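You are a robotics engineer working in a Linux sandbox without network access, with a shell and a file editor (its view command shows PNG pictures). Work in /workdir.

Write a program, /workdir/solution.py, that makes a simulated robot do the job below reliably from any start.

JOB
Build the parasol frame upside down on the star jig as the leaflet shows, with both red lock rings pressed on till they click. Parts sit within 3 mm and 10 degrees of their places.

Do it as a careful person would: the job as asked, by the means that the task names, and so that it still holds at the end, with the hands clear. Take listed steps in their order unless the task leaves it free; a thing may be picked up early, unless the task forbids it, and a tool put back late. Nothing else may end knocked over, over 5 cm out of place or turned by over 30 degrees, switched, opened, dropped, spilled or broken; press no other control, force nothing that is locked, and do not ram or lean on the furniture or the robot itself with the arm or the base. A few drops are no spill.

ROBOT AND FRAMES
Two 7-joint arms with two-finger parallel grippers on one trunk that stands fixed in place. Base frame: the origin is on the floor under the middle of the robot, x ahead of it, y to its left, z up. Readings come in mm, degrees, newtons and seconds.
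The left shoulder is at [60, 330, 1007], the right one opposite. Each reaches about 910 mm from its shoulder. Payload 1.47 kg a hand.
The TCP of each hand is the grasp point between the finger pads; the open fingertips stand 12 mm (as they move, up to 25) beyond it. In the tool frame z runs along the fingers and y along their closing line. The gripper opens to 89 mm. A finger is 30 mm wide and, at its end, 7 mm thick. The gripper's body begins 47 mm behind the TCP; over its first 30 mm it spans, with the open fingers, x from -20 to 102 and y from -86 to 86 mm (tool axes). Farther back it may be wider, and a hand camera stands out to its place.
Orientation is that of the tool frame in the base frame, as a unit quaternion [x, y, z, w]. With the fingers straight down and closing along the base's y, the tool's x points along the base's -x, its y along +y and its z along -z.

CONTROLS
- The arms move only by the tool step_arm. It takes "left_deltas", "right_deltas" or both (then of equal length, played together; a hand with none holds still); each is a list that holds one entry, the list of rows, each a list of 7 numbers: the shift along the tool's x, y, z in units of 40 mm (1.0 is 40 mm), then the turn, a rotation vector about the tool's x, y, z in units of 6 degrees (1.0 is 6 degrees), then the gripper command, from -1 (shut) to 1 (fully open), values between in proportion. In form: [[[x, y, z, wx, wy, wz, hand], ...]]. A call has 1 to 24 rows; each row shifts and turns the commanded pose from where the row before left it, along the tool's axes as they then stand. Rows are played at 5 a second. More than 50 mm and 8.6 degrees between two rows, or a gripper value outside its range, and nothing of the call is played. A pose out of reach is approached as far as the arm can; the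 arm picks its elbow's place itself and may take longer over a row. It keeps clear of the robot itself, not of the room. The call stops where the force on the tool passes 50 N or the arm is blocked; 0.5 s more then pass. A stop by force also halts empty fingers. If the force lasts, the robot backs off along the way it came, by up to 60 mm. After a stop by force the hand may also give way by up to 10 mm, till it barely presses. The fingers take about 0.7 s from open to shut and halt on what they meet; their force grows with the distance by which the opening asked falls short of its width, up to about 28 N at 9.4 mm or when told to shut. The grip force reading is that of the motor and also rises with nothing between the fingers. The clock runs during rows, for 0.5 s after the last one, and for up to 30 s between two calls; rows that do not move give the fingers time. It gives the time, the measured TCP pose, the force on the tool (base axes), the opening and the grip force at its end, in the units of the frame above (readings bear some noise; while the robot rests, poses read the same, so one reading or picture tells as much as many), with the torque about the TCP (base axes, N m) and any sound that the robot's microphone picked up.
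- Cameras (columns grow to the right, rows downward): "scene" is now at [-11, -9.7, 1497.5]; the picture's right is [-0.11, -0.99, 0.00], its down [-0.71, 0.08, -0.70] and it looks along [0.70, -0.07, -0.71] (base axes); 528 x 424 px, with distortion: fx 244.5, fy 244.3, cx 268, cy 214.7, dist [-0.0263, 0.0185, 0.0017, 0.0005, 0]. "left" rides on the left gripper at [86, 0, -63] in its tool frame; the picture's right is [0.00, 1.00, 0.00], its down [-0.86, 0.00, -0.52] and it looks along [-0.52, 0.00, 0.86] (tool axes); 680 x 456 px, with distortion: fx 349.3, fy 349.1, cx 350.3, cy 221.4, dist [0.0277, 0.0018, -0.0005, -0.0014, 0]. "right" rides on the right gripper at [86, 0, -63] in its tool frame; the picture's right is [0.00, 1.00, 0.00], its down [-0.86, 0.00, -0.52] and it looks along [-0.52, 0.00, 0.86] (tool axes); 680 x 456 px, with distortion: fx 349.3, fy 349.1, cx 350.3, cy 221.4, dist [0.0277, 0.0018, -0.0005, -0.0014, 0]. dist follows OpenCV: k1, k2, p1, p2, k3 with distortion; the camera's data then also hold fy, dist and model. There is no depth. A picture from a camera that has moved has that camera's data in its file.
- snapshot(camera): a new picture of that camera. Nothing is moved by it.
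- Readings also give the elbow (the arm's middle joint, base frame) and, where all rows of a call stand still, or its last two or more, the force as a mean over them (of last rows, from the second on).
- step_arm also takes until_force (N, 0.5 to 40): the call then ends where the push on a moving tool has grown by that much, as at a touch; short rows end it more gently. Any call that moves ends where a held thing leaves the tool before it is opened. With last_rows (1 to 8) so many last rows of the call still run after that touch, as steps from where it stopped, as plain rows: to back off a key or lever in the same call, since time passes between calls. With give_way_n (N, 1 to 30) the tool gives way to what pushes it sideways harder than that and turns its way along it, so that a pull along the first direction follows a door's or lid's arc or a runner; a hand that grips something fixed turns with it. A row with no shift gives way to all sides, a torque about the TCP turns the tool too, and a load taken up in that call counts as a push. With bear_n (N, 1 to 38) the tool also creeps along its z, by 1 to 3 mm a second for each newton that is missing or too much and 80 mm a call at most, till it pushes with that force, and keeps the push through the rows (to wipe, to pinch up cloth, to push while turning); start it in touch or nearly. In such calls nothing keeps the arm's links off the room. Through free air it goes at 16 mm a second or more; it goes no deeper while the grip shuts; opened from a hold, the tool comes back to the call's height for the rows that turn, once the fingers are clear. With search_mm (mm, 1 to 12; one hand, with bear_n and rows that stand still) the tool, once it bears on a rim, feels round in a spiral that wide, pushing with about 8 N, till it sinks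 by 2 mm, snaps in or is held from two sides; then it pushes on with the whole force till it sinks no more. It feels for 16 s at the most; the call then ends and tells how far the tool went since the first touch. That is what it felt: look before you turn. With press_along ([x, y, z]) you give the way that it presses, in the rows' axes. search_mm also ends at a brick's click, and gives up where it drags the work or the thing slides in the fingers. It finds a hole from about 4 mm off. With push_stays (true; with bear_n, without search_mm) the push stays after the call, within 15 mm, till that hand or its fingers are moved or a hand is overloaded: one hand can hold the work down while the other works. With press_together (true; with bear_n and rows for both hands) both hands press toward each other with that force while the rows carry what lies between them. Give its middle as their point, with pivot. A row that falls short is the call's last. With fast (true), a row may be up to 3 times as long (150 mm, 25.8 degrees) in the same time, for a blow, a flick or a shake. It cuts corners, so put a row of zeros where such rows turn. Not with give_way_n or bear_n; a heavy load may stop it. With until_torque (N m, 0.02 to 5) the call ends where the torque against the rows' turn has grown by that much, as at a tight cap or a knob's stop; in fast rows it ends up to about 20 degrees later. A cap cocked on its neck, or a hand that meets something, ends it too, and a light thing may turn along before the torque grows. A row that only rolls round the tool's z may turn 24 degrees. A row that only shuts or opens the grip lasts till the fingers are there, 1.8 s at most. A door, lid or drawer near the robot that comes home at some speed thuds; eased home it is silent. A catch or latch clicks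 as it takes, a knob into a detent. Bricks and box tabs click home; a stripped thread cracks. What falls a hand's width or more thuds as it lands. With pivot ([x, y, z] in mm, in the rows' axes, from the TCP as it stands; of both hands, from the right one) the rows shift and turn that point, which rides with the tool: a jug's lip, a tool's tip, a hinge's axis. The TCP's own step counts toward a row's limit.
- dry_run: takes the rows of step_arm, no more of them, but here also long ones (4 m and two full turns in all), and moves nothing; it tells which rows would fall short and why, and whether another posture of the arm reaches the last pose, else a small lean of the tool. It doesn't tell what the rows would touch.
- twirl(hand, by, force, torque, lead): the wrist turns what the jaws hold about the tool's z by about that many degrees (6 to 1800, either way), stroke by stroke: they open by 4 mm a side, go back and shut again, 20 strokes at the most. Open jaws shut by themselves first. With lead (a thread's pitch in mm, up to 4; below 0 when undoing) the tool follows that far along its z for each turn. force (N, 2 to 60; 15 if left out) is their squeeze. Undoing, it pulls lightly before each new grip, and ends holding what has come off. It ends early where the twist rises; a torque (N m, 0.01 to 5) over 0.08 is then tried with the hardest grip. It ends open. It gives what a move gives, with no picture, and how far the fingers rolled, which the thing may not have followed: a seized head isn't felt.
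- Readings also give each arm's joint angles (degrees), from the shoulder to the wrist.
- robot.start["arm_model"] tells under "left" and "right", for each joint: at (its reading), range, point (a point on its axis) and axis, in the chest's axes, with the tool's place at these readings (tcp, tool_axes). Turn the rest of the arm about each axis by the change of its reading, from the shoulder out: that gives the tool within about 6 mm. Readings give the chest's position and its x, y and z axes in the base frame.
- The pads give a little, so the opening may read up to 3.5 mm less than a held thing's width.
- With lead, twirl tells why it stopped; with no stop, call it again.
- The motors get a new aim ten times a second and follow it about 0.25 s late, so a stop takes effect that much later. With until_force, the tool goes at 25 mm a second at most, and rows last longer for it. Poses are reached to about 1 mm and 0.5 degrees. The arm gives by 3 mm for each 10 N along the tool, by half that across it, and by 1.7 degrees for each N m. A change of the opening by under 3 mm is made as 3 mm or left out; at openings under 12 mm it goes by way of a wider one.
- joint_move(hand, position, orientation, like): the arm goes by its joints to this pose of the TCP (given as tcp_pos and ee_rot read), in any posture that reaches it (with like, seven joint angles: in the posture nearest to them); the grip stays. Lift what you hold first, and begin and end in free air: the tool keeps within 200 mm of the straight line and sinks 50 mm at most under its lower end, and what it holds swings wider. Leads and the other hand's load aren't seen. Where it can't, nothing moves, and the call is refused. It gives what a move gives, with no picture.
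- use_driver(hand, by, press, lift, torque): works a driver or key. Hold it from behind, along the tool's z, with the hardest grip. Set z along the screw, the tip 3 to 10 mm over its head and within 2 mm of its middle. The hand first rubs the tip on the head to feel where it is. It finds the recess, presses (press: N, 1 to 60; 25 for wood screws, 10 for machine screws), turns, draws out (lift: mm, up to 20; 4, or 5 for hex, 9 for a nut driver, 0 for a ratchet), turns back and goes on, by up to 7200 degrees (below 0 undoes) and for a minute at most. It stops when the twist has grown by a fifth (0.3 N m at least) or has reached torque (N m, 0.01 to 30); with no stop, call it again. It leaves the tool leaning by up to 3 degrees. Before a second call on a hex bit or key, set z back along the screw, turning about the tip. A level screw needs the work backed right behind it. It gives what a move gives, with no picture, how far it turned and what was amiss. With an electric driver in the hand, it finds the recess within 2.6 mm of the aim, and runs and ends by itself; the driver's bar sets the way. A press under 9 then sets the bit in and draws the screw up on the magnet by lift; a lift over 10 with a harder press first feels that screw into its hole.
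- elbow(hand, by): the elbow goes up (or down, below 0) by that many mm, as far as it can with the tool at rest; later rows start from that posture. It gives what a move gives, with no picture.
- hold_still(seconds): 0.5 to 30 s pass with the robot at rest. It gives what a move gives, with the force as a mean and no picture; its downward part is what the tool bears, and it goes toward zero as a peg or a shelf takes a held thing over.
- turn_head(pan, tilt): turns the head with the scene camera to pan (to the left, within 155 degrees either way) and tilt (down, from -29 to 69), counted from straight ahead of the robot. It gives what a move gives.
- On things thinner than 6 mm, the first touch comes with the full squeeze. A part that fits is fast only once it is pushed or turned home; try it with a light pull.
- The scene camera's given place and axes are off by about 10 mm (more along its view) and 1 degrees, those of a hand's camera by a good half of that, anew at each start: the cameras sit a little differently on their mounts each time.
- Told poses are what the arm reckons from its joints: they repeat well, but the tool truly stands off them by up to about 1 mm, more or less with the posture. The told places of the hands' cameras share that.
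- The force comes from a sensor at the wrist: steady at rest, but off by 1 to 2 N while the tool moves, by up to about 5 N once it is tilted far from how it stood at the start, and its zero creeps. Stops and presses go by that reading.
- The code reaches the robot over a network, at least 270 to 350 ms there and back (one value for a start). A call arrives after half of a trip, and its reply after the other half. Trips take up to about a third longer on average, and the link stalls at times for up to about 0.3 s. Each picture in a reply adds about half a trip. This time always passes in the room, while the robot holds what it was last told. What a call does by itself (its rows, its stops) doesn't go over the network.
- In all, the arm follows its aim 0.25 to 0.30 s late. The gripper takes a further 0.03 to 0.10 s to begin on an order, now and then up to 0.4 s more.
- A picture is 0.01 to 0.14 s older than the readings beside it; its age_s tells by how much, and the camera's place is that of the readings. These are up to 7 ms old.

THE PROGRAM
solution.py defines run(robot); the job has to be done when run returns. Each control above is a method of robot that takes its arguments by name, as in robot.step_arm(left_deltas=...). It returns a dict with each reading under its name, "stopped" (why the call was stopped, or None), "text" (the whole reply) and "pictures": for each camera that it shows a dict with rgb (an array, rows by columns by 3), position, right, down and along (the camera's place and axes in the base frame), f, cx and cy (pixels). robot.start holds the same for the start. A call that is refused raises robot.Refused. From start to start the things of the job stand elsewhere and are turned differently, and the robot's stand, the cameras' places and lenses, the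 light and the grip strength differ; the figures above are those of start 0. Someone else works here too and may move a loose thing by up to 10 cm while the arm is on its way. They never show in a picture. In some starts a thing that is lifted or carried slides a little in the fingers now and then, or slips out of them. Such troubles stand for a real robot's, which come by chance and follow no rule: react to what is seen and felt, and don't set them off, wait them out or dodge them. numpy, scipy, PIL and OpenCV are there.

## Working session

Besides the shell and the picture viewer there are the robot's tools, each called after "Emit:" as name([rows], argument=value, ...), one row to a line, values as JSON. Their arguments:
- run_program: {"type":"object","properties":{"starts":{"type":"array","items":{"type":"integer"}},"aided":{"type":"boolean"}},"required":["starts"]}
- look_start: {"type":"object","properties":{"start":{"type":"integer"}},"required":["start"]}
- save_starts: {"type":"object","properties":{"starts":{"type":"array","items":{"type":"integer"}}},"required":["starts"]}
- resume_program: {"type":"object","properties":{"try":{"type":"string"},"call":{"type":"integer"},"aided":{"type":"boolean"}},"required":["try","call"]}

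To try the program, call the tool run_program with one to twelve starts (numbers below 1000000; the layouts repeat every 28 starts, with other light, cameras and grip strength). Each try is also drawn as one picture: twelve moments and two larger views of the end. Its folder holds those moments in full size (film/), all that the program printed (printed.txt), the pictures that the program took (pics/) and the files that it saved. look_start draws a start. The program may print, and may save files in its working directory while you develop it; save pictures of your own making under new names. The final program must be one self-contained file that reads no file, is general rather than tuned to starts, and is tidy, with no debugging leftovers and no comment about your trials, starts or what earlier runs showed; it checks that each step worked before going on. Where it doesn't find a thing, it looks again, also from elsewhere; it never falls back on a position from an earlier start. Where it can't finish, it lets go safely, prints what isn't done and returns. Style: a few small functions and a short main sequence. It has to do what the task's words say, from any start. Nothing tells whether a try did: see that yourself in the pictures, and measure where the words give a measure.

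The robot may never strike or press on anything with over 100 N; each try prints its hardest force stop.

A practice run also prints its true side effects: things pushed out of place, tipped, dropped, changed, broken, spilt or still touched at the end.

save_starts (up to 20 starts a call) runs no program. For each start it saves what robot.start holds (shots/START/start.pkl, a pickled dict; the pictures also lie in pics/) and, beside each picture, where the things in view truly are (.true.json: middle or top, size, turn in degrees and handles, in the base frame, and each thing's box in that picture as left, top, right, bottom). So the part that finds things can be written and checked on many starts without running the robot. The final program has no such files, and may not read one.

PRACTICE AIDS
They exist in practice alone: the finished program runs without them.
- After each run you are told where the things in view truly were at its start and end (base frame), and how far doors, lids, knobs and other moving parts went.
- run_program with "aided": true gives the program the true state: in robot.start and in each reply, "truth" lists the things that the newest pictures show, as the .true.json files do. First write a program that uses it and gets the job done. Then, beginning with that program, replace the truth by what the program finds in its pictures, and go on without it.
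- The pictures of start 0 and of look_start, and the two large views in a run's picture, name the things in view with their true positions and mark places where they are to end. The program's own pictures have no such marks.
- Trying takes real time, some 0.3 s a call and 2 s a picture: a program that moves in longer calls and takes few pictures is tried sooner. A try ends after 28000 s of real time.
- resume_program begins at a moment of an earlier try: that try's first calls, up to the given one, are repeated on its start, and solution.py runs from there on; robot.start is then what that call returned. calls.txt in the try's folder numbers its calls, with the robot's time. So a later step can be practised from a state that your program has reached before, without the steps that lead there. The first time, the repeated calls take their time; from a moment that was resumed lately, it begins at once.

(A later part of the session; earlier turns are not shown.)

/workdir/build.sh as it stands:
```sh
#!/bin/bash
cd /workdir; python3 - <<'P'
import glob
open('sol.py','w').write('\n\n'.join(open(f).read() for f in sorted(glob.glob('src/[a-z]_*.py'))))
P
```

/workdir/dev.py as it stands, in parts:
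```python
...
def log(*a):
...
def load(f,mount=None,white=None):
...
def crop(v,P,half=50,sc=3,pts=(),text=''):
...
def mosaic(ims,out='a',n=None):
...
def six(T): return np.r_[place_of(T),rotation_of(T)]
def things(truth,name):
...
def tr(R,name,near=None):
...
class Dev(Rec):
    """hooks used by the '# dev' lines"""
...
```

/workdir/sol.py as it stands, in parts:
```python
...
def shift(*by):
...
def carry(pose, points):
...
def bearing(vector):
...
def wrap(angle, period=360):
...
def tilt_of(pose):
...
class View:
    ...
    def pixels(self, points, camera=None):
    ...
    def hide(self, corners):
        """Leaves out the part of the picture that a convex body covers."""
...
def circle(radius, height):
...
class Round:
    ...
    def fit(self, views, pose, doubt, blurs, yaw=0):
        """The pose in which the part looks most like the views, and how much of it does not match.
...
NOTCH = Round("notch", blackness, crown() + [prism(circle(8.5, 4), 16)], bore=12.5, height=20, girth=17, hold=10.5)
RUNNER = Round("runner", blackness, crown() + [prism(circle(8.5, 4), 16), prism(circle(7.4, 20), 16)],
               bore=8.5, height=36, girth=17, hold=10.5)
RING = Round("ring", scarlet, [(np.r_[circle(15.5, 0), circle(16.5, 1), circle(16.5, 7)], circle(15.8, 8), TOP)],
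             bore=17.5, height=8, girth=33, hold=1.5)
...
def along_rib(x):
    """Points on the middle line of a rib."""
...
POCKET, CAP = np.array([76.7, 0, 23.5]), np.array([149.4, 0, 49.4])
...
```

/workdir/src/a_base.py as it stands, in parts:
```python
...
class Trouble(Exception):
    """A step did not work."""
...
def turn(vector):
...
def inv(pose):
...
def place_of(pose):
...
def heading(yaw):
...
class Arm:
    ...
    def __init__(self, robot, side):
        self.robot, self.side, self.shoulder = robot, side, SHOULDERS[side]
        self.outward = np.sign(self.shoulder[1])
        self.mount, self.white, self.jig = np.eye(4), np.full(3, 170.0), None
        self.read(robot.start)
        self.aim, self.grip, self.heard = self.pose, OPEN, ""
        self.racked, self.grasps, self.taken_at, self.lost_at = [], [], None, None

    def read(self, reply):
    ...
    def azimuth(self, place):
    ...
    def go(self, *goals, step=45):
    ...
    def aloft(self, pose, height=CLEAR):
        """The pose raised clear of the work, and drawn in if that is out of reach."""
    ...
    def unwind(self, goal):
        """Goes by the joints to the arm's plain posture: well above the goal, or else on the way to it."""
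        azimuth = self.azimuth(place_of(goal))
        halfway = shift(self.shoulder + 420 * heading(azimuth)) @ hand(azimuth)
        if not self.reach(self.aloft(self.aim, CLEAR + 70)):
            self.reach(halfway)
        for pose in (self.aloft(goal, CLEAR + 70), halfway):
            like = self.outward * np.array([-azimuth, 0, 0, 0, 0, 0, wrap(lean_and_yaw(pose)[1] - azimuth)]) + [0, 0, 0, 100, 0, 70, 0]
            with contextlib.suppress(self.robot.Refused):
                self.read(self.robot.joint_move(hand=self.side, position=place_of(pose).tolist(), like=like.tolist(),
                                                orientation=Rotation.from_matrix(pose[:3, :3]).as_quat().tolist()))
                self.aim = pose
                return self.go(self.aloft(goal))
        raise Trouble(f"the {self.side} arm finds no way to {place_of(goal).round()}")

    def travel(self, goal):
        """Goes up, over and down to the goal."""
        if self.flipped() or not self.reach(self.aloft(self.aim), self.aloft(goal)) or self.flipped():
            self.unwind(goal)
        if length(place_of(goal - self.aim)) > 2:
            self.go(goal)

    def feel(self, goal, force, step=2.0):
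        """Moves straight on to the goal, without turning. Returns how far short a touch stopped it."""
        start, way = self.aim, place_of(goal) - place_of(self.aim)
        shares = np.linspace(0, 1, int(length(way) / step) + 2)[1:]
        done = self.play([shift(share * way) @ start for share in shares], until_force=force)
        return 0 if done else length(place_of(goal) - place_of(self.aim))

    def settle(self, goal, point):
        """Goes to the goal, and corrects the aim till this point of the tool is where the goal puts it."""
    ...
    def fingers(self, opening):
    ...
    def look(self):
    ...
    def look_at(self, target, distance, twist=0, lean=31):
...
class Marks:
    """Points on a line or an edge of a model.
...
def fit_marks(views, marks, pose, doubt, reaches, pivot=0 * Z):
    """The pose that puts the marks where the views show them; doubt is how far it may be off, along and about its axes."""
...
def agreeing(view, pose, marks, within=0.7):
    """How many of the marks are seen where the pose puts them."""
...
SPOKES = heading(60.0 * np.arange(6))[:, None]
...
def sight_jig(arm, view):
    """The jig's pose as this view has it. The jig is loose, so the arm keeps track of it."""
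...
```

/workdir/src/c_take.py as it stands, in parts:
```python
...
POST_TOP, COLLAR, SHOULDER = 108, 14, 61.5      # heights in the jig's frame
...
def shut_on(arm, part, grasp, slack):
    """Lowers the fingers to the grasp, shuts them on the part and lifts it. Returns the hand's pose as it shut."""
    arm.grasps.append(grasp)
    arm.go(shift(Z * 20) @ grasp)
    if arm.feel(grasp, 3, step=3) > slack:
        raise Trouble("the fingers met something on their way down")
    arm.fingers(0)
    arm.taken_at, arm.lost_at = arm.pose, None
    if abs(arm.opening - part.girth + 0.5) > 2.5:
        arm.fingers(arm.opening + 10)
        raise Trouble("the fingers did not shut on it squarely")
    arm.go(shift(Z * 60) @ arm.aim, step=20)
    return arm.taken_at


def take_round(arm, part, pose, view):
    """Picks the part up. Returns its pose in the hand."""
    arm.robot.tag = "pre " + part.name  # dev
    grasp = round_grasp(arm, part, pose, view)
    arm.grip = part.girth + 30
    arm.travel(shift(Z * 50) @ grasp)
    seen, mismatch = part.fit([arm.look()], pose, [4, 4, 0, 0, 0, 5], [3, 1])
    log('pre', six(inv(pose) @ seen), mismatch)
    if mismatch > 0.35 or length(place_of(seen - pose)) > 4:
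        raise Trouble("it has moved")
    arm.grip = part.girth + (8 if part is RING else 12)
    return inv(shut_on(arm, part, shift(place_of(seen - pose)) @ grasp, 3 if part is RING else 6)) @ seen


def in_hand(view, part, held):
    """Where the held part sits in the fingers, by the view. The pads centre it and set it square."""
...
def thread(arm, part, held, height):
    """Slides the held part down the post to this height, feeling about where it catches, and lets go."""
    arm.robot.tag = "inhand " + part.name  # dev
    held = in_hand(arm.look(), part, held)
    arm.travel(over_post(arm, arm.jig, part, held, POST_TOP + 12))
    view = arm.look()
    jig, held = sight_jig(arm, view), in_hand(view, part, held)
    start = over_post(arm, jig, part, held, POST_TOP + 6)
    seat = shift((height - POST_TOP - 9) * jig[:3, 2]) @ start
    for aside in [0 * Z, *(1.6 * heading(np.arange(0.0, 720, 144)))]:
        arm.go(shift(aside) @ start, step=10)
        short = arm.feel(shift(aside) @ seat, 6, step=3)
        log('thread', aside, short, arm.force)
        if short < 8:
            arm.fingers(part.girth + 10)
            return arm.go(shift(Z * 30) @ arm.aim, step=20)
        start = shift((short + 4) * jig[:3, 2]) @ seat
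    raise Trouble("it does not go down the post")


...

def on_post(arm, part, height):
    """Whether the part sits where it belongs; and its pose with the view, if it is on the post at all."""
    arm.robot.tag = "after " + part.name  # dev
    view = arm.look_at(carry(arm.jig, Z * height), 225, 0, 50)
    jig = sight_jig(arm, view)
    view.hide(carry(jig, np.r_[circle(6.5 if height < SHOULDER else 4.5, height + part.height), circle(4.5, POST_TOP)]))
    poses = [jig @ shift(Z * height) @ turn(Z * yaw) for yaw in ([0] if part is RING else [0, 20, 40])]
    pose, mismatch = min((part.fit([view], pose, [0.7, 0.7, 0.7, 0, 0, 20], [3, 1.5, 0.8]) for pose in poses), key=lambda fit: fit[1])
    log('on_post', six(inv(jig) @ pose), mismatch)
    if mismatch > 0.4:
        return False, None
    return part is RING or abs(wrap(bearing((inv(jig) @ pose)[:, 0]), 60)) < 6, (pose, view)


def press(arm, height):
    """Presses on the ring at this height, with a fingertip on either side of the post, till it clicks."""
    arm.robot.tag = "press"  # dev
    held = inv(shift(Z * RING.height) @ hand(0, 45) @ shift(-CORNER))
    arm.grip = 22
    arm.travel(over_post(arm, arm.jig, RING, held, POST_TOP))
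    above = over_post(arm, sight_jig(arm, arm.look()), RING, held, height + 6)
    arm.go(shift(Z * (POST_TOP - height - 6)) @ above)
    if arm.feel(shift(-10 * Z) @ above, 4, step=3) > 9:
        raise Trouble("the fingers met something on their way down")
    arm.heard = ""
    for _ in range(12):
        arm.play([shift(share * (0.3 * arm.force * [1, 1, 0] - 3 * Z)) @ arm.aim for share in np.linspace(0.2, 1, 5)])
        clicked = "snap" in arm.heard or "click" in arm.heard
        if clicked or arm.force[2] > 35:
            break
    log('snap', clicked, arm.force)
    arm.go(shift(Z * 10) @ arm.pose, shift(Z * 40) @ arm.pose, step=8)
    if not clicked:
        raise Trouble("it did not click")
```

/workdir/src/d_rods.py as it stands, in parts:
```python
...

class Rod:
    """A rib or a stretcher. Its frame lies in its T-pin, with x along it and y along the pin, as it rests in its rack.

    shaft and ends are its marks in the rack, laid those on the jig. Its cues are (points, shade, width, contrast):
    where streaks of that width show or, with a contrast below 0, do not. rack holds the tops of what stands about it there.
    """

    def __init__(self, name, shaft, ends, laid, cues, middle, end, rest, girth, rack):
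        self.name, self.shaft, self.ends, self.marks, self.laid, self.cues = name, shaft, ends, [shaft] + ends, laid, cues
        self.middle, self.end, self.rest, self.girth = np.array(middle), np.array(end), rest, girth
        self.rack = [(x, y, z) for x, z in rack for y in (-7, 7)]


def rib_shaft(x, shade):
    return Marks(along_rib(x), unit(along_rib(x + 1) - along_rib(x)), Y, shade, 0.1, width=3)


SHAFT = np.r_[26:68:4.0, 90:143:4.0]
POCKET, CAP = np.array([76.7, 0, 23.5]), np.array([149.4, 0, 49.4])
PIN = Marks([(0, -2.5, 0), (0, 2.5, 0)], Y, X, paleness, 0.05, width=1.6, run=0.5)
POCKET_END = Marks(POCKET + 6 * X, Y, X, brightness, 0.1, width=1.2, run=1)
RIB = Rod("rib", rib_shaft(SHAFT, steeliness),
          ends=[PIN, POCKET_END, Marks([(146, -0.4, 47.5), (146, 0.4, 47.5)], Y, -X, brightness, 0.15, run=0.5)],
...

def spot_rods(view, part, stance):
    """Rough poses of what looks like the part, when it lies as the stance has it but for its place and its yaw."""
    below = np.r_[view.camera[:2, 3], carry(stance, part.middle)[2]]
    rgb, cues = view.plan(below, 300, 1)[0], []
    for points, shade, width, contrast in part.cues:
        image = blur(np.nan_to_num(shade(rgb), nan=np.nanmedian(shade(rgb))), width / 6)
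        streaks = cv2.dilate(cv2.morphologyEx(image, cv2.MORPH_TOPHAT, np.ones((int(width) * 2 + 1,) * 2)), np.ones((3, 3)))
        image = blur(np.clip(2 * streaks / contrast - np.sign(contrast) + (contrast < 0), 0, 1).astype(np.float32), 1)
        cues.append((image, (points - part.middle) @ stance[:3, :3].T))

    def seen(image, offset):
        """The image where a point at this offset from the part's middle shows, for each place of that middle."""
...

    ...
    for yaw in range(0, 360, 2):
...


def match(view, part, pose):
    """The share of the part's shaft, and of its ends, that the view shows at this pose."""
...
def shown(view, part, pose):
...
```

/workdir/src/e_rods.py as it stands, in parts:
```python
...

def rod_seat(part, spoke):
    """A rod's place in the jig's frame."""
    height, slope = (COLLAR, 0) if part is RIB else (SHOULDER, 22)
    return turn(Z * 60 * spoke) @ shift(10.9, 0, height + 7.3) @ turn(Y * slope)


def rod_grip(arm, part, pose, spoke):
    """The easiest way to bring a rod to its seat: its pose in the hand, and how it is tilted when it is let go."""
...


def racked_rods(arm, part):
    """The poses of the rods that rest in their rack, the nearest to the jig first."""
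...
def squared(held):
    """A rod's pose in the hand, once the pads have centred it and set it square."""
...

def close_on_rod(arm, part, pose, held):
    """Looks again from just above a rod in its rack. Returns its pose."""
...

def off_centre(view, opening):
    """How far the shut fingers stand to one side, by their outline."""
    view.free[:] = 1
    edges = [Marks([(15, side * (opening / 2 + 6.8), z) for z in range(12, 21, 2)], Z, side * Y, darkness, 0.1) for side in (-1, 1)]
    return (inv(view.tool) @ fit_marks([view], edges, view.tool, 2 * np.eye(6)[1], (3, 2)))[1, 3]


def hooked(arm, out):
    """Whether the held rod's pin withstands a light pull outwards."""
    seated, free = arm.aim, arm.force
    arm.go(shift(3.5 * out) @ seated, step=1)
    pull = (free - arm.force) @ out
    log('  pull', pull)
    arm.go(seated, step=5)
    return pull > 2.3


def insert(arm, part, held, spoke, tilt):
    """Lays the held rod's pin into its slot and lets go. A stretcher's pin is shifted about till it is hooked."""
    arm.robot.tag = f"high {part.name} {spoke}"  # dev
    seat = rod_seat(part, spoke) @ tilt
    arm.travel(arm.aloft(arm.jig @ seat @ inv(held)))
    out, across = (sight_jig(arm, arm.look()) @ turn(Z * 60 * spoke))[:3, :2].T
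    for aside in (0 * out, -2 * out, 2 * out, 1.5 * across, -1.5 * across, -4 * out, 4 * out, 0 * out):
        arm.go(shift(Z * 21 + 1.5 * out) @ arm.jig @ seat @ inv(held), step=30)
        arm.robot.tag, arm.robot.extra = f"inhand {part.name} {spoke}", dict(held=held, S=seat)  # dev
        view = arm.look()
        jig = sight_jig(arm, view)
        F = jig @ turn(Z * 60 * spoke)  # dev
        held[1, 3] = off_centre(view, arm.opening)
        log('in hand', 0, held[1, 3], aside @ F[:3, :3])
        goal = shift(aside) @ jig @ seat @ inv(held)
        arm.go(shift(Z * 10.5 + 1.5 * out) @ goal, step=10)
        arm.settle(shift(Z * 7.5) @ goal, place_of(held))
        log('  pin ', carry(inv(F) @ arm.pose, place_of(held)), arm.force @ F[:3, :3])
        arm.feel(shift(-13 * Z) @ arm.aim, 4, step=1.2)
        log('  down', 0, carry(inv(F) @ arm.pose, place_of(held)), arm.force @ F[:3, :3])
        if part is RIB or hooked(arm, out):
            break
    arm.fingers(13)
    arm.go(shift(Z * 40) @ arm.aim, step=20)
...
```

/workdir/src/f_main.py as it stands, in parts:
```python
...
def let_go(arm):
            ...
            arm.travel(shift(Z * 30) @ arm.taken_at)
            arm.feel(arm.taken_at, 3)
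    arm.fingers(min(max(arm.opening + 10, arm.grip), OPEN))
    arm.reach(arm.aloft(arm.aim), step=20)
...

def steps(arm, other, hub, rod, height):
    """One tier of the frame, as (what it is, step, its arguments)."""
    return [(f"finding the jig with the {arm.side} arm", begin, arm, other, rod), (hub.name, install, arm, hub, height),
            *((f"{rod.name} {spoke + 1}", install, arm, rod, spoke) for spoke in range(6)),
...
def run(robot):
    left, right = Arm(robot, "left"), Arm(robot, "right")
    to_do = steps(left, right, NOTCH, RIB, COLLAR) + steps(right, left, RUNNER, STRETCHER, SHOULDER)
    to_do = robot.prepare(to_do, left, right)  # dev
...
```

```bash
cd /workdir && cat > t_hy.py <<'P'
from mkspoke import *
import time
for f,hub,h in (('/tmp/sp_rb.pkl',NOTCH,COLLAR),('/tmp/sp_st.pkl',RUNNER,SHOULDER)):
  E=[]
  for d in pickle.load(open(f,'rb')):
    vs=[load(f) for f in d[0]]
    for v,c in zip(vs,d[1]):
        v.camera=c
        v.hide(np.r_[circle(6.5 if h < SHOULDER else 4.5, h + hub.height), circle(4.5, POST_TOP)])
    t0=time.process_time()
    pose,mis=hub.fit(vs,shift(Z*h),[0.7,0.7,0.7,0,0,20],[2,1])
    T=vs[0].d['truth']; tr=things(T,hub.name)
    if not tr: continue
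    ty=wrap(tr[0]['yaw']-things(T,'jig')[0]['yaw'],60)
    E.append((ty,bearing(pose[:,0]),mis))
  print(hub.name,time.process_time()-t0,' '.join(f"{a:.0f}/{b:.1f}({m:.2f})" for a,b,m in E)); E=np.array(E); print((E[:,0]-E[:,1]).std())
P
python3 t_hy.py
```

```text
notch 0.0906792050000007 0/-2.5(0.26) 2/3.8(0.28) 8/10.4(0.30) 8/9.7(0.28) 6/8.1(0.27) 6/8.1(0.28) 9/10.0(0.28) 4/6.5(0.28) 0/-0.6(0.24) 5/1.2(0.26) 7/11.0(0.30) 7/5.4(0.23) 7/7.9(0.19) 7/7.8(0.19) 3/4.3(0.18) 4/4.7(0.17) 7/7.8(0.17) 7/8.6(0.19) 0/-0.1(0.20) -2/-2.3(0.18) -1/-1.0(0.33) 3/-0.3(0.26) -2/1.1(0.29) 0/0.5(0.23) -1/0.7(0.19) -1/-1.0(0.18) -1/-2.0(0.32) -4/-7.2(0.26) -2/0.8(0.22) -2/-1.4(0.23) -3/-2.3(0.18) -2/-2.3(0.18) 0/-0.3(0.34) 0/-0.7(0.24) 1/4.7(0.23) 1/1.4(0.23) 0/1.2(0.19) 0/-1.2(0.23) 8/6.2(0.21) 7/5.3(0.22) 2/1.6(0.18) 0/-2.2(0.30) 0/-1.1(0.27) -2/3.9(0.30) -3/-0.4(0.24) -1/0.5(0.20) 0/-0.6(0.18) 0/-1.1(0.33) -1/-3.2(0.25) -4/-2.0(0.29) -2/-0.8(0.23) -1/0.4(0.19) -1/-1.2(0.17) 0/-0.9(0.33) -2/-1.9(0.26) -2/2.0(0.24) -2/-0.5(0.24) 0/1.1(0.19) 0/-0.2(0.17) 0/-3.2(0.31)
1.9361121329656787
runner 0.18973761899999886 0/-0.3(0.24) 9/8.5(0.24) 8/7.5(0.24) 5/5.1(0.24) 9/8.5(0.24) 6/5.4(0.24) 6/5.5(0.24) 0/-0.4(0.24) 5/4.6(0.26) 4/3.4(0.25) 0/0.0(0.26) 0/-0.7(0.22) -2/-2.4(0.21) 1/0.5(0.21) -1/-1.3(0.22) 0/-0.5(0.22) -1/-1.7(0.22) 1/0.5(0.22) -2/-2.1(0.20) 0/-0.4(0.20) 0/-0.2(0.21) 1/0.3(0.21) -6/-6.5(0.21) -2/-2.9(0.22) 8/7.5(0.22) 12/12.2(0.21) 12/11.0(0.22) 0/0.2(0.23) 0/0.0(0.23) 2/2.0(0.24) -1/-1.1(0.23) 0/-0.2(0.23) -4/-3.7(0.23) 1/1.1(0.24) 1/0.5(0.20) 0/-0.2(0.18) -1/-0.4(0.18) 7/7.1(0.20) 8/7.5(0.18) 8/7.7(0.19) 7/7.0(0.18) 9/8.9(0.19) 0/0.3(0.25) 4/4.1(0.25) 7/7.0(0.26) -5/-4.7(0.28) -5/-4.6(0.27) -8/-7.8(0.27) -4/-3.3(0.28) 1/1.5(0.24) 1/0.7(0.26) 0/-0.6(0.21) -1/-1.3(0.21) 1/0.4(0.21)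 -2/-2.5(0.20) -2/-1.6(0.20) 0/-0.1(0.20) -1/-0.3(0.20) 7/7.1(0.21) 1/0.7(0.22) 0/-0.2(0.22) 0/0.0(0.23) -2/-1.3(0.21) 1/0.3(0.18) -1/-1.2(0.20) 0/0.2(0.20) -1/-1.4(0.20) 1/1.1(0.20) 0/0.3(0.21) 0/0.3(0.20) -2/-2.0(0.16) 1/0.4(0.17) -2/-2.8(0.16) 1/0.4(0.17) -1/-2.2(0.16) 1/-0.3(0.17) 0/-0.2(0.18) 0/-0.1(0.21) 3/3.5(0.21) -1/-1.0(0.21) 1/0.7(0.21) 1/1.0(0.21) 0/0.4(0.21) -2/-0.9(0.21)
0.44433978379637973
```

```bash
cd /workdir && cat > t_v4.py <<'P'
from dev import *
import sys
ims=[]
for run in ('025_start10','026_start1','026_start14','028_start12','028_start3','028_start7'):
    seen=set()
    for f in sorted(glob.glob('runs/'+run+'/v[0-9]*.pkl')):
        d=pickle.load(open(f,'rb')); w=d['tag'].split()
        if w and w[0]=='inhand' and w[1] in('rib',) and d['tag'] not in seen:
            seen.add(d['tag']); v=load(f); P=d['pose']@d['extra']['held']
            ims.append(crop(v,carry(P,CAP),50,2.2,[(v.pixels(carry(P,[CAP,(146,0,47.5),along_rib(np.array(130.))])),(0,0,255))],run[4:]+' '+str(round(tilt_of(d['pose'])))))
mosaic(ims,n=9)
P
python3 t_v4.py
```

```text
(no output)
```

View /workdir/pics/a.png

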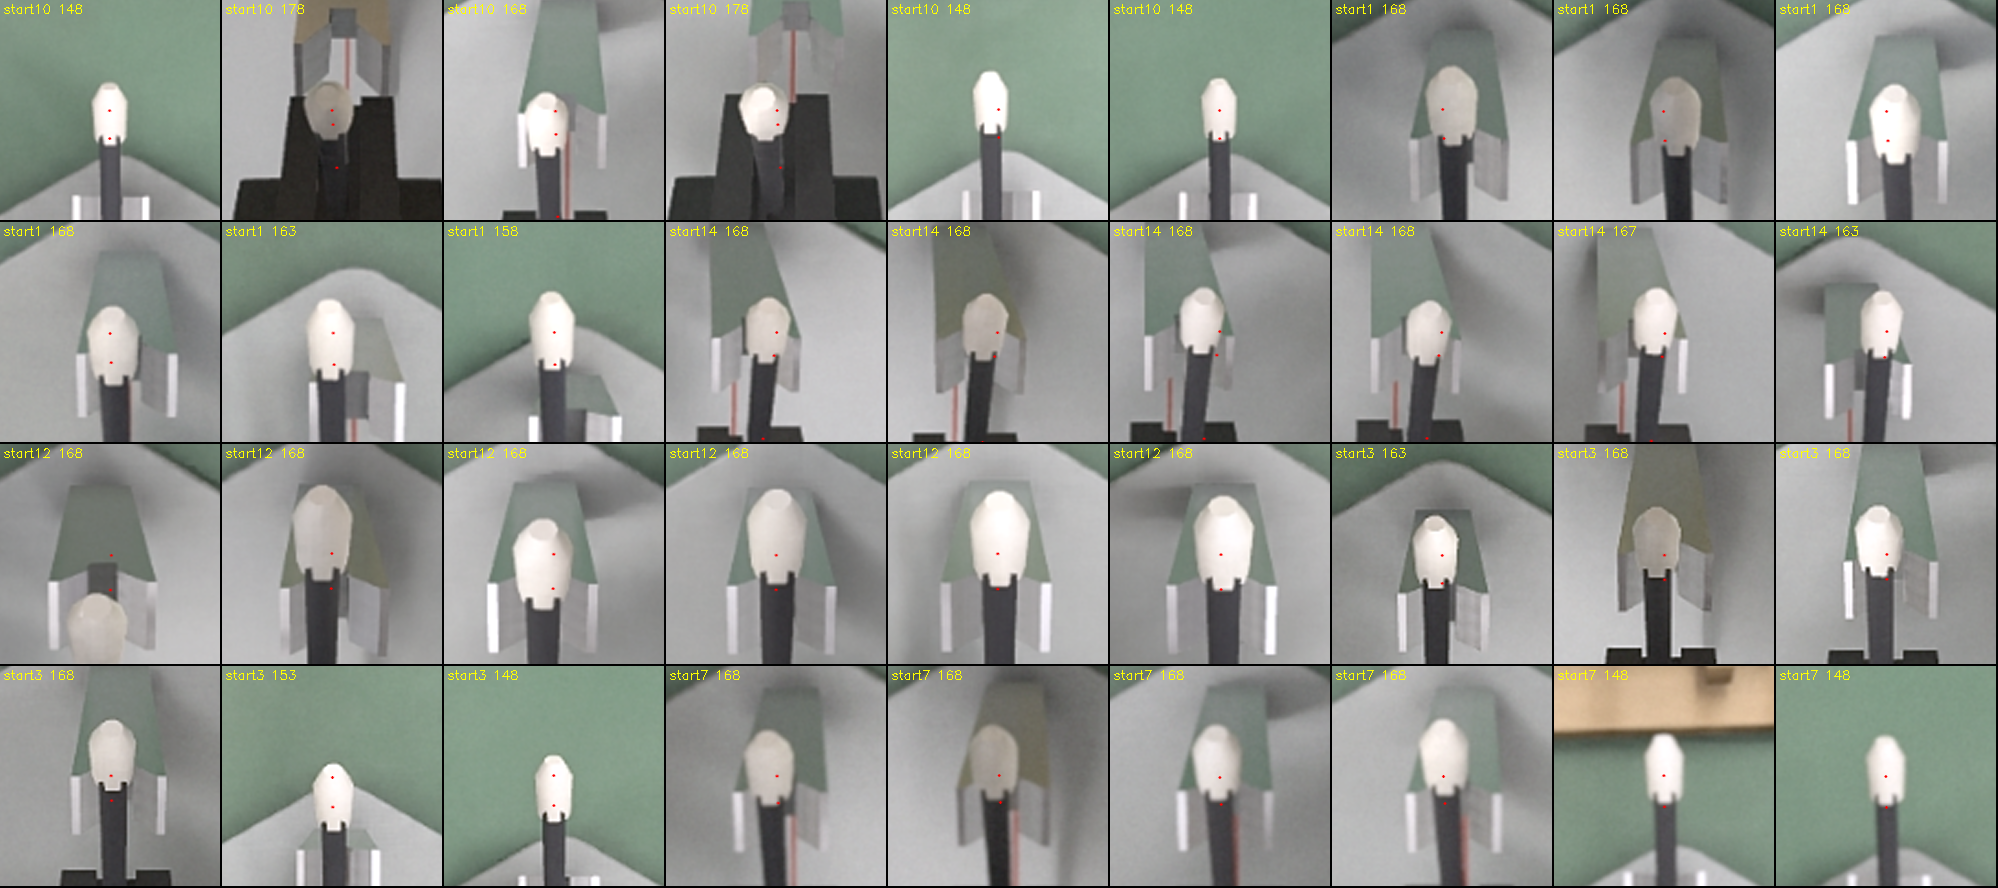

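```bash
cd /workdir && cp -r src old/src_028 && python3 - <<'P'
import re
def sub(f,a,b,n=1):
    s=open(f).read(); assert s.count(a)>=1,(f,a); open(f,'w').write(s.replace(a,b) if n==0 else s.replace(a,b,n))
def between(f,a,b,new):
    s=open(f).read(); i=s.index(a); j=s.index(b,i) if b else len(s); open(f,'w').write(s[:i]+new+s[j:])
A='src/a_base.py'
sub(A,'"""Goes by the joints to the arm\'s plain posture: well above the goal, or else on the way to it."""','"""Goes by the joints to the arm\'s plain posture, if there is a way: well above the goal, or else on the way to it."""')
sub(A,'''                return self.go(self.aloft(goal))
        raise Trouble(f"the {self.side} arm finds no way to {place_of(goal).round()}")
''','''                return
            log('REFUSED unwind')
''')
sub(A,'''            self.unwind(goal)
''','''            self.unwind(goal)
            self.go(self.aloft(goal))
''')
sub(A,'''        self.racked, self.grasps, self.taken_at, self.lost_at = [], [], None, None
''','''        self.racked, self.grasps, self.taken_at, self.lost_at, self.hub_yaw = [], [], None, None, 0
''')
sub(A,'''    def feel(self, goal''','''    def lift(self, by, step=20):
        self.go(shift(Z * by) @ self.aim, step=step)

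    def feel(self, goal''')
C='src/c_take.py'
sub(C,'''"""Lowers the fingers to the grasp, shuts them on the part and lifts it. Returns the hand's pose as it shut."""''','''"""Lowers the fingers to the grasp and shuts them on the part."""''')
sub(C,'''    arm.go(shift(Z * 60) @ arm.aim, step=20)
    return arm.taken_at
''','')
sub(C,'''    return inv(shut_on(arm, part, shift(place_of(seen - pose)) @ grasp, 3 if part is RING else 6)) @ seen
''','''    shut_on(arm, part, shift(place_of(seen - pose)) @ grasp, 3 if part is RING else 6)
    arm.lift(60)
    return inv(arm.taken_at) @ seen
''')
sub(C,"return arm.go(shift(Z * 30) @ arm.aim, step=20)","return arm.lift(30)")
between(C,'def on_post(','def press(','''def fit_on_post(views, jig, part, height):
    """The pose of a part that is on the post at this height, and how much of it does not match."""
    for view in views:
        view.hide(carry(jig, np.r_[circle(6.5 if height < SHOULDER else 4.5, height + part.height), circle(4.5, POST_TOP)]))
    poses = [jig @ shift(Z * height) @ turn(Z * yaw) for yaw in ([0] if part is RING else [0, 20, -20])]
    return min((part.fit(views, pose, [0.7, 0.7, 0.7, 0, 0, 20], [3, 1.5, 0.8]) for pose in poses), key=lambda fit: fit[1])


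def on_post(arm, part, height):
    """Whether the part sits where it belongs; and its pose with the view, if it is on the post at all."""
    arm.robot.tag = "after " + part.name  # dev
    view = arm.look_at(carry(arm.jig, Z * height), 225, 0, 50)
    jig = sight_jig(arm, view)
    pose, mismatch = fit_on_post([view], jig, part, height)
    log('on_post', six(inv(jig) @ pose), mismatch)
    if mismatch > 0.4:
        return False, None
    return part is RING or abs(wrap(bearing((inv(jig) @ pose)[:, 0]), 60)) < 6, (pose, view)


''')
D='src/d_rods.py'
between(D,'class Rod:','def rib_shaft','''class Rod:
    """A rib or a stretcher. Its frame lies in its T-pin, with x along it and y along the pin, as it rests in its rack.

    shaft and ends are its marks in the rack; laid and far_mark are those on the jig. Its cues are (points, shade, width,
    contrast): where streaks of that width show or, with a contrast below 0, do not. rack holds the tops of its rack.
    """

    def __init__(self, name, hub, hub_height, slope, shaft, ends, laid, far_mark, cues, middle, end, rest, girth, rack):
        self.name, self.hub, self.hub_height, self.slope, self.rest, self.girth = name, hub, hub_height, slope, rest, girth
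        self.shaft, self.ends, self.marks, self.laid, self.far_mark, self.cues = shaft, ends, [shaft] + ends, laid, far_mark, cues
        self.middle, self.end = np.array(middle), np.array(end)
        self.rack = [(x, y, z) for x, z in rack for y in (-7, 7)]


''')
between(D,'RIB = Rod(','def spot_rods','''CAP_EDGE = Marks([(146, -0.4, 47.5), (146, 0.4, 47.5)], Y, -X, brightness, 0.15, run=0.5)
RIB = Rod("rib", NOTCH, COLLAR, slope=0, shaft=rib_shaft(SHAFT, steeliness), ends=[PIN, POCKET_END, CAP_EDGE],
          laid=[PIN, POCKET_END, rib_shaft(SHAFT - 8 * (SHAFT < 68), dimness)], far_mark=POCKET_END,
          cues=[(along_rib(SHAFT[::2]), steeliness, 3, 0.2), (POCKET + 4 * X * [[-1], [1]], whiteness, 9, 0.33), (CAP[None], whiteness, 7, 0.65)],
          middle=(77.2, 0, 17), end=(140, 0, 43), rest=13.9, girth=3, rack=[(-7, 8), (17, 6), (132, 49), (141, 49)])
STRETCHER = Rod("stretcher", RUNNER, SHOULDER, slope=22,
                shaft=Marks(X * np.arange(6, 78, 3)[:, None], X, Y, paleness, 0.05, width=2.4),
                ends=[PIN, Marks(84.2 * X, Y, X, paleness, 0.08, run=0.5)],
                laid=[PIN, Marks(X * np.c_[[3, 5, 7, 9]], X, Y, paleness, 0.08, width=2.4, run=1)],
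                far_mark=Marks([(83, -0.5, 2.9), (83, 0.5, 2.9)], Y, X, brightness, 0.08, width=2, run=0.3),
                cues=[(X * np.arange(0, 83, 6.8)[:, None], paleness, 2.4, 0.12), (X * np.c_[[-14, -7, 91, 98]], paleness, 2.4, -0.12)],
                middle=(42, 0, 0), end=(83, 0, 0), rest=15.2, girth=2.4, rack=[(15, 3), (70, 3)])


''')
E='src/e_rods.py'
between(E,'def rod_seat(','def rod_grip','''def rod_seat(part, spoke):
    """A rod's place in the jig's frame."""
    return turn(Z * 60 * spoke) @ shift(10.9, 0, part.hub_height + 7.3) @ turn(Y * part.slope)


''')
between(E,'def off_centre(',None,'''def off_centre(view, opening):
    """How far the shut fingers stand to one side, by their outline."""
    edges = [Marks([(15, side * (opening / 2 + 6.8), z) for z in range(12, 21, 2)], Z, side * Y, darkness, 0.1) for side in (-1, 1)]
    return (inv(view.tool) @ fit_marks([view], edges, view.tool, 2 * np.eye(6)[1], (3, 2)))[1, 3]


def rod_in_hand(arm, view, part, held):
    """Where the view shows a held rod: as far aside as the fingers are and, by a rib's cap, as it has sagged between them."""
    view.free[:] = 1
    pose = view.tool @ shift(Y * (off_centre(view, arm.opening) - held[1, 3])) @ held
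    if part is RIB:
        pose = fit_marks([view], [CAP_EDGE], pose, 10 * np.eye(6)[4], (10, 3), along_rib(np.array(105)))
    return inv(view.tool) @ pose


def hooked(arm, out):
    """Whether the held rod's pin withstands a light pull outwards."""
    seated, free = arm.aim, arm.force
    arm.go(shift(3.5 * out) @ seated, step=1)
    pull = (free - arm.force) @ out
    log('  pull', pull)
    arm.go(seated, step=5)
    return pull > 2.3


def lay(arm, part, held, seat, out):
    """Lowers the held rod into the slot over its seat. A hub that has turned is met where it is, and turned back."""
    swing = -arm.hub_yaw * 15 / part.end[0] if abs(arm.hub_yaw) > 4.5 else 0
    askew = seat @ shift(part.end) @ turn(Z * swing) @ shift(-part.end)
    F = seat  # dev
    arm.go(shift(Z * 10.5 + 1.5 * out) @ askew @ inv(held), step=10)
    arm.settle(shift(Z * 7.5) @ askew @ inv(held), place_of(held))
    log('  pin ', place_of(arm.pose @ held - F) @ np.c_[out, np.cross(Z, out), Z], arm.force, swing)
    arm.feel(shift(-13 * Z) @ arm.aim, 4, step=1.2)
    log('  down', place_of(arm.pose @ held - F) @ np.c_[out, np.cross(Z, out), Z], arm.force)
    if swing:
        arm.go(seat @ inv(askew) @ arm.aim, step=1)


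def insert(arm, part, taken, first_seen, spoke, tilt):
    """Carries the held rod to its spoke, lays it in and lets go. A stretcher's pin is shifted about till it is hooked."""
    arm.robot.tag = f"high {part.name} {spoke}"  # dev
    seat = rod_seat(part, spoke) @ tilt
    arm.travel(arm.aloft(arm.jig @ seat @ inv(taken)))
    out, across = (sight_jig(arm, arm.look()) @ turn(Z * 60 * spoke))[:3, :2].T
    for aside in (0 * out, -2 * out, 2 * out, 1.5 * across, -1.5 * across, -4 * out, 4 * out, 0 * out):
        arm.go(shift(Z * (30 if part is RIB else 21) + 1.5 * out) @ arm.jig @ seat @ inv(taken), step=30)
        arm.robot.tag, arm.robot.extra = f"inhand {part.name} {spoke}", dict(held=taken, S=seat)  # dev
        view = arm.look()
        jig, seen = sight_jig(arm, view), rod_in_hand(arm, view, part, taken)
        held = shift(Y * first_seen[1, 3]) @ seen @ inv(first_seen) @ taken
        log('in hand', six(inv(taken) @ first_seen), six(inv(taken) @ held), aside @ np.c_[out, across])
        lay(arm, part, held, shift(aside) @ jig @ seat, out)
        if part is RIB or hooked(arm, out):
            break
    arm.fingers(13)
    arm.lift(40)


def bring_rod(arm, part, spoke, astray):
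    """Takes a rod from the rack, or the one that lies astray on the spoke, and lays it in."""
    pose = racked_rods(arm, part)[0] if astray is None else astray
    held, tilt = rod_grip(arm, part, pose, spoke)
    log('plan', six(held), six(tilt))
    arm.grip = 32 if astray is None else 15
    arm.travel(shift(Z * 45) @ pose @ inv(held))
    if astray is None:
        pose = close_on_rod(arm, part, pose)
    arm.grip = 15
    shut_on(arm, part, pose @ inv(held), 2)
    taken = squared(inv(arm.taken_at) @ pose)
    arm.robot.tag, arm.robot.extra = f"shut {part.name} {spoke}", dict(held=taken)  # dev
    first_seen = rod_in_hand(arm, arm.look(), part, taken)
    if astray is not None and pose[2, 3] < arm.jig[2, 3] + part.hub_height:
        arm.go(arm.jig @ shift(8 * SPOKES[spoke, 0]) @ inv(arm.jig) @ arm.aim, step=4)      # out from under the hub
    arm.lift(60)
    insert(arm, part, taken, first_seen, spoke, tilt)


def spoke_views(arm, part, spoke):
    """Looks down on a spoke from above and from either side. The views come in the jig's frame."""
    arm.robot.tag = f"after {part.name} {spoke}"  # dev
    seat = arm.jig @ rod_seat(part, spoke)
    middle, across = carry(seat, 35 * X), seat[:3, 1]
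    for aside in np.array([0, 80, -80]) * np.copysign(1, across @ (arm.shoulder - middle)):
        view = arm.look_at(middle + aside * across - abs(aside) / 3 * heading(arm.azimuth(middle)), 225)
        view.camera = inv(sight_jig(arm, view)) @ view.camera
        yield view


def on_spoke(arm, part, spoke):
    """Whether a rod sits where it belongs; and its pose, if there is one on this spoke at all. Notes how the hub has turned."""
    seat, views = rod_seat(part, spoke), []
    for view in spoke_views(arm, part, spoke):
        views.append(view)
        pose = fit_marks(views, part.laid, seat, [4, 0, 0, 0, 5, 3], (7, 4, 2), part.end)
        shares = [agreeing(view, pose, part.laid, 1) / sum(len(marks.points) for marks in part.laid) for view in views]
        home = (sum(share > 0.35 for share in shares) > 1 and (abs(place_of(inv(seat) @ pose)) < 3.3).all()
                and any(agreeing(view, pose, [part.far_mark], 1.5) for view in views))
        log('on_spoke', place_of(inv(seat) @ pose), np.array(shares), [agreeing(view, pose, [part.far_mark], 1.5) for view in views])
        if home:
            break
    arm.hub_yaw = wrap(bearing(fit_on_post(views, np.eye(4), part.hub, part.hub_height)[0][:, 0]), 60)
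    log('hub_yaw', arm.hub_yaw)
    return home, arm.jig @ pose if max(shares) > 0.45 else None
''')
between(E,'def close_on_rod(','def off_centre','''def close_on_rod(arm, part, pose):
    """Looks again from just above a rod in its rack. Returns its pose."""
    arm.robot.tag = "pre " + part.name  # dev
    view = arm.look()
    seen = fit_marks([view], part.marks, pose, [4, 4, 0, 0, 0, 3], (7, 4, 2))
    log('pre', six(inv(pose) @ seen), match(view, part, seen))
    if not shown(view, part, seen):
        raise Trouble("it has moved")
    return seen


''')
F='src/f_main.py'
sub(F,'''            arm.feel(arm.taken_at, 3)
''','''        arm.feel(shift(Z * min(arm.taken_at[2, 3] - arm.aim[2, 3], 0)) @ arm.aim, 3, step=3)
''')
sub(F,'def steps(arm, other, hub, rod, height):\n    """One tier of the frame, as (what it is, step, its arguments)."""\n','def steps(arm, other, rod):\n    """One tier of the frame, as (what it is, step, its arguments)."""\n    hub, height = rod.hub, rod.hub_height\n')
sub(F,'steps(left, right, NOTCH, RIB, COLLAR) + steps(right, left, RUNNER, STRETCHER, SHOULDER)','steps(left, right, RIB) + steps(right, left, STRETCHER)')
P
./build.sh; cat > solution.py <<'P'
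import sys; sys.path.insert(0,'/workdir')
from dev import *
def run(robot):
    go(Dev(robot))
P
cat > t_sp5.py <<'P'
from dev import *
for f,part in (('/tmp/sp_st.pkl',STRETCHER),('/tmp/sp_rb.pkl',RIB)):
  res=[]
  for d in pickle.load(open(f,'rb')):
    vs=[load(f) for f in d[0]]
    for v,c in zip(vs,d[1]): v.camera=c
    k,lab=d[2:]; a=A(); a.jig=np.eye(4); a.robot=A()
    sol.spoke_views=lambda *x: iter(vs); sol.log=lambda *x: None
    home,pose=on_spoke(a,part,k)
    good=(lab[1][1]<=818 and lab[1][0]==783) if part is STRETCHER else lab[1][0] in(765,766) and lab[1][1] in (820,821)
    if bool(home)!=good or pose is None: print(d[0][0],good,home,pose is None,lab)
    res.append(a.hub_yaw)
  print(np.round(res))
P
python3 t_sp5.py
```

```text
runs/028_start12/v114.pkl True False False (array([47.9,  1.1, 55.2]), [783.0, 818.0], -3, 22)
[-0.  9.  8.  5.  9.  5.  6. -1.  5.  3. -0. -0. -2.  1. -1. -0. -1.  1. -2. -0.  0.  1. -6. -2.  7. 12. 11.  0. -0.  2. -1. -0. -4.  1.  1.  0. -0.  7.  8.  8.  7.  9.
  0.  4.  7. -5. -5. -8. -3.  2.  1. -0. -1.  1. -2. -2. -0. -0.  7.  1.  0.  0. -2.  0. -1.  1. -1.  2.  1.  1. -2.  1. -2.  1. -2.  0. -0. -0.  4. -1.  0.  1.  0. -1.]
runs/027_start1/v028.pkl True False False (array([85. ,  1.1, 46.2]), [765.0, 820.0], 1, 6)
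[-10.  12.  17.  14.  13.  14.  14.  12.  -1.  -7.  13.   4.   8.   8.   4.   5.   8.   9.  -0.  -2. -27.  -8.   5.  -1.   1.  -1.  23. -11.   4.  -3.  -2.  -2. -27.
  -8.   9.   1.   2.  -1.   6.   6.   2.  25. -10.  12.  -2.   1.  -1.  24.  -8.  -4.  -1.   0.  -1. -28.  -9.   4.  -2.   1.   0.  22.]
```

```bash
cd /workdir && cat > t_hy.py <<'P'
from mkspoke import *
import time
f,hub,h=('/tmp/sp_rb.pkl',NOTCH,COLLAR)
for blurs,mask in (([2,1],0),([1,0.8],0),([0.7,0.7],0),([1,.8],1),([2,1],1),([1,.8],2)):
  E=[]
  for d in pickle.load(open(f,'rb')):
    vs=[load(f) for f in d[0]]
    for v,c in zip(vs,d[1]):
        v.camera=c
        v.hide(np.r_[circle(6.5 if h < SHOULDER else 4.5, h + hub.height), circle(4.5, POST_TOP)])
        for k in range(d[2]+1 if mask else 0):
            v.hide(carry(rod_seat(RIB,k),[(x,y,z) for x in ((6,30) if mask==1 else (-1,30)) for y in (-2,2) for z in (-2,3)]))
    pose,mis=hub.fit(vs,shift(Z*h),[0.7,0.7,0.7,0,0,20],blurs)
    T=vs[0].d['truth']; tr=things(T,hub.name)
    ty=wrap(tr[0]['yaw']-things(T,'jig')[0]['yaw'],60)
    E.append((ty,bearing(pose[:,0]),mis))
  E=np.array(E); e=E[:,1]-E[:,0]; print(blurs,mask,e.std().round(2),abs(e).max().round(1),np.polyfit(E[:,0],E[:,1],1))
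P
python3 t_hy.py
```

```text
[2, 1] 0 1.94 5.9 [1.01 0.42]
[1, 0.8] 0 1.01 3.0 [ 0.93 -0.3 ]
[0.7, 0.7] 0 0.96 2.5 [ 0.89 -0.35]
[1, 0.8] 1 0.88 2.4 [ 0.88 -0.14]
[2, 1] 1 1.52 5.0 [0.8  0.21]
[1, 0.8] 2 1.12 3.3 [ 0.77 -0.06]
```

```bash
cd /workdir && cat > ed.py <<'P'
def sub(f,a,b,n=1):
    f='src/'+f+'.py'; s=open(f).read(); assert s.count(a)>=1,(f,a); open(f,'w').write(s.replace(a,b) if n==0 else s.replace(a,b,n))
def between(f,a,b,new):
    f='src/'+f+'.py'; s=open(f).read(); i=s.index(a); j=s.index(b,i) if b else len(s); open(f,'w').write(s[:i]+new+s[j:])
P
python3 - <<'P'
from ed import *
between('c_take','def fit_on_post(','def on_post(','''def fit_on_post(views, part, pose, blurs):
    """The pose of a part that is on the post, near this pose, and how much of it does not match."""
    for view in views:
        view.hide(carry(pose, np.r_[circle(4.5 if part is RUNNER else 6.5, part.height), circle(4.5, 90)]))
    return part.fit(views, pose, [0.7, 0.7, 0.7, 0, 0, 20], blurs)


''')
P
grep -n "hide" src/*.py
```

```text
src/a_base.py:129:            self.hide(carry(self.tool, [(x, side * (half + y), z + 0.7) for x in (-16, 16) for y, z in outline]))
src/a_base.py:140:    def hide(self, corners):
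src/c_take.py:172:        view.hide(carry(pose, np.r_[circle(4.5 if part is RUNNER else 6.5, part.height), circle(4.5, 90)]))
```

```bash
cd /workdir && python3 - <<'P'
from ed import *
between('c_take','def fit_on_post(','def press(','''def fit_on_post(views, jig, part, height, yaw, blurs):
    """The pose of a part that is on the post at this height and about this yaw, and how much of it does not match."""
    for view in views:
        view.hide(carry(jig, np.r_[circle(6.5 if height < SHOULDER else 4.5, height + part.height), circle(4.5, POST_TOP)]))
    return part.fit(views, jig @ shift(Z * height) @ turn(Z * yaw), [0.7, 0.7, 0.7, 0, 0, 20], blurs)


def on_post(arm, part, height):
    """Whether the part sits where it belongs; and its pose with the view, if it is on the post at all."""
    arm.robot.tag = "after " + part.name  # dev
    view = arm.look_at(carry(arm.jig, Z * height), 225, 0, 50)
    jig = sight_jig(arm, view)
    fits = [fit_on_post([view], jig, part, height, yaw, [3, 1.5, 0.8]) for yaw in ([0] if part is RING else [0, 20, 40])]
    pose, mismatch = min(fits, key=lambda fit: fit[1])
    log('on_post', six(inv(jig) @ pose), mismatch)
    if mismatch > 0.4:
        return False, None
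    arm.hub_yaw = wrap(bearing((inv(jig) @ pose)[:, 0]), 60)
    return part is RING or abs(arm.hub_yaw) < 6, (pose, view)


''')
sub('e_rods','fit_on_post(views, np.eye(4), part.hub, part.hub_height)','fit_on_post(views, np.eye(4), part.hub, part.hub_height, 0, [1, 0.8])')
sub('e_rods','abs(arm.hub_yaw) > 4.5','abs(arm.hub_yaw) > 3.5')
P
./build.sh; python3 t_sp5.py | tail -3
cat > t_inh.py <<'P'
from dev import *
for run in ('025_start10','026_start14','028_start12','028_start3'):
    seen=set(); out=[]
    for f in sorted(glob.glob('runs/'+run+'/v[0-9]*.pkl')):
        d=pickle.load(open(f,'rb')); w=d['tag'].split()
        if w and w[0]=='inhand' and w[1] in('rib',) and d['tag'] not in seen:
            seen.add(d['tag']); v=load(f); a=A(); a.opening=d['opening']; h=squared(d['extra']['held'])
            s=rod_in_hand(a,v,RIB,h); e=six(inv(h)@s); out.append(f"{e[1]:.1f},{e[4]:.1f}")
    print(run,out)
P
python3 t_inh.py
```

```text
runs/027_start1/v028.pkl True False False (array([85. ,  1.1, 46.2]), [765.0, 820.0], 1, 6)
[-1.  2.  7.  7.  6.  6.  7.  4. -0.  3.  7.  6.  7.  7.  4.  4.  7.  8.  0. -2. -2.  1. -1.  1.  0. -1. -3. -5. -2. -1. -3. -2. -2. -1.  1.  1.  0. -1.  6.  5.  2. -2.
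 -2. -1. -1. -1. -0. -1. -2. -4. -1. -0. -1. -2. -2. -2. -1.  0.  0. -3.]
025_start10 ['-0.3,-2.1', '-0.0,-1.6', '0.8,-3.3', '1.1,-1.8', '0.8,1.3', '-0.3,-0.6']
026_start14 ['0.5,-1.2', '0.8,0.0', '1.3,0.2', '0.9,-1.4', '0.5,0.5', '0.2,-0.0']
028_start12 ['1.0,-9.8', '0.7,1.1', '0.7,-2.5', '-0.1,0.8', '-0.3,0.3', '-0.3,-0.1']
028_start3 ['0.6,-0.9', '0.7,0.3', '0.7,0.4', '-0.2,1.5', '-0.2,-5.5', '-0.1,-4.9']
```

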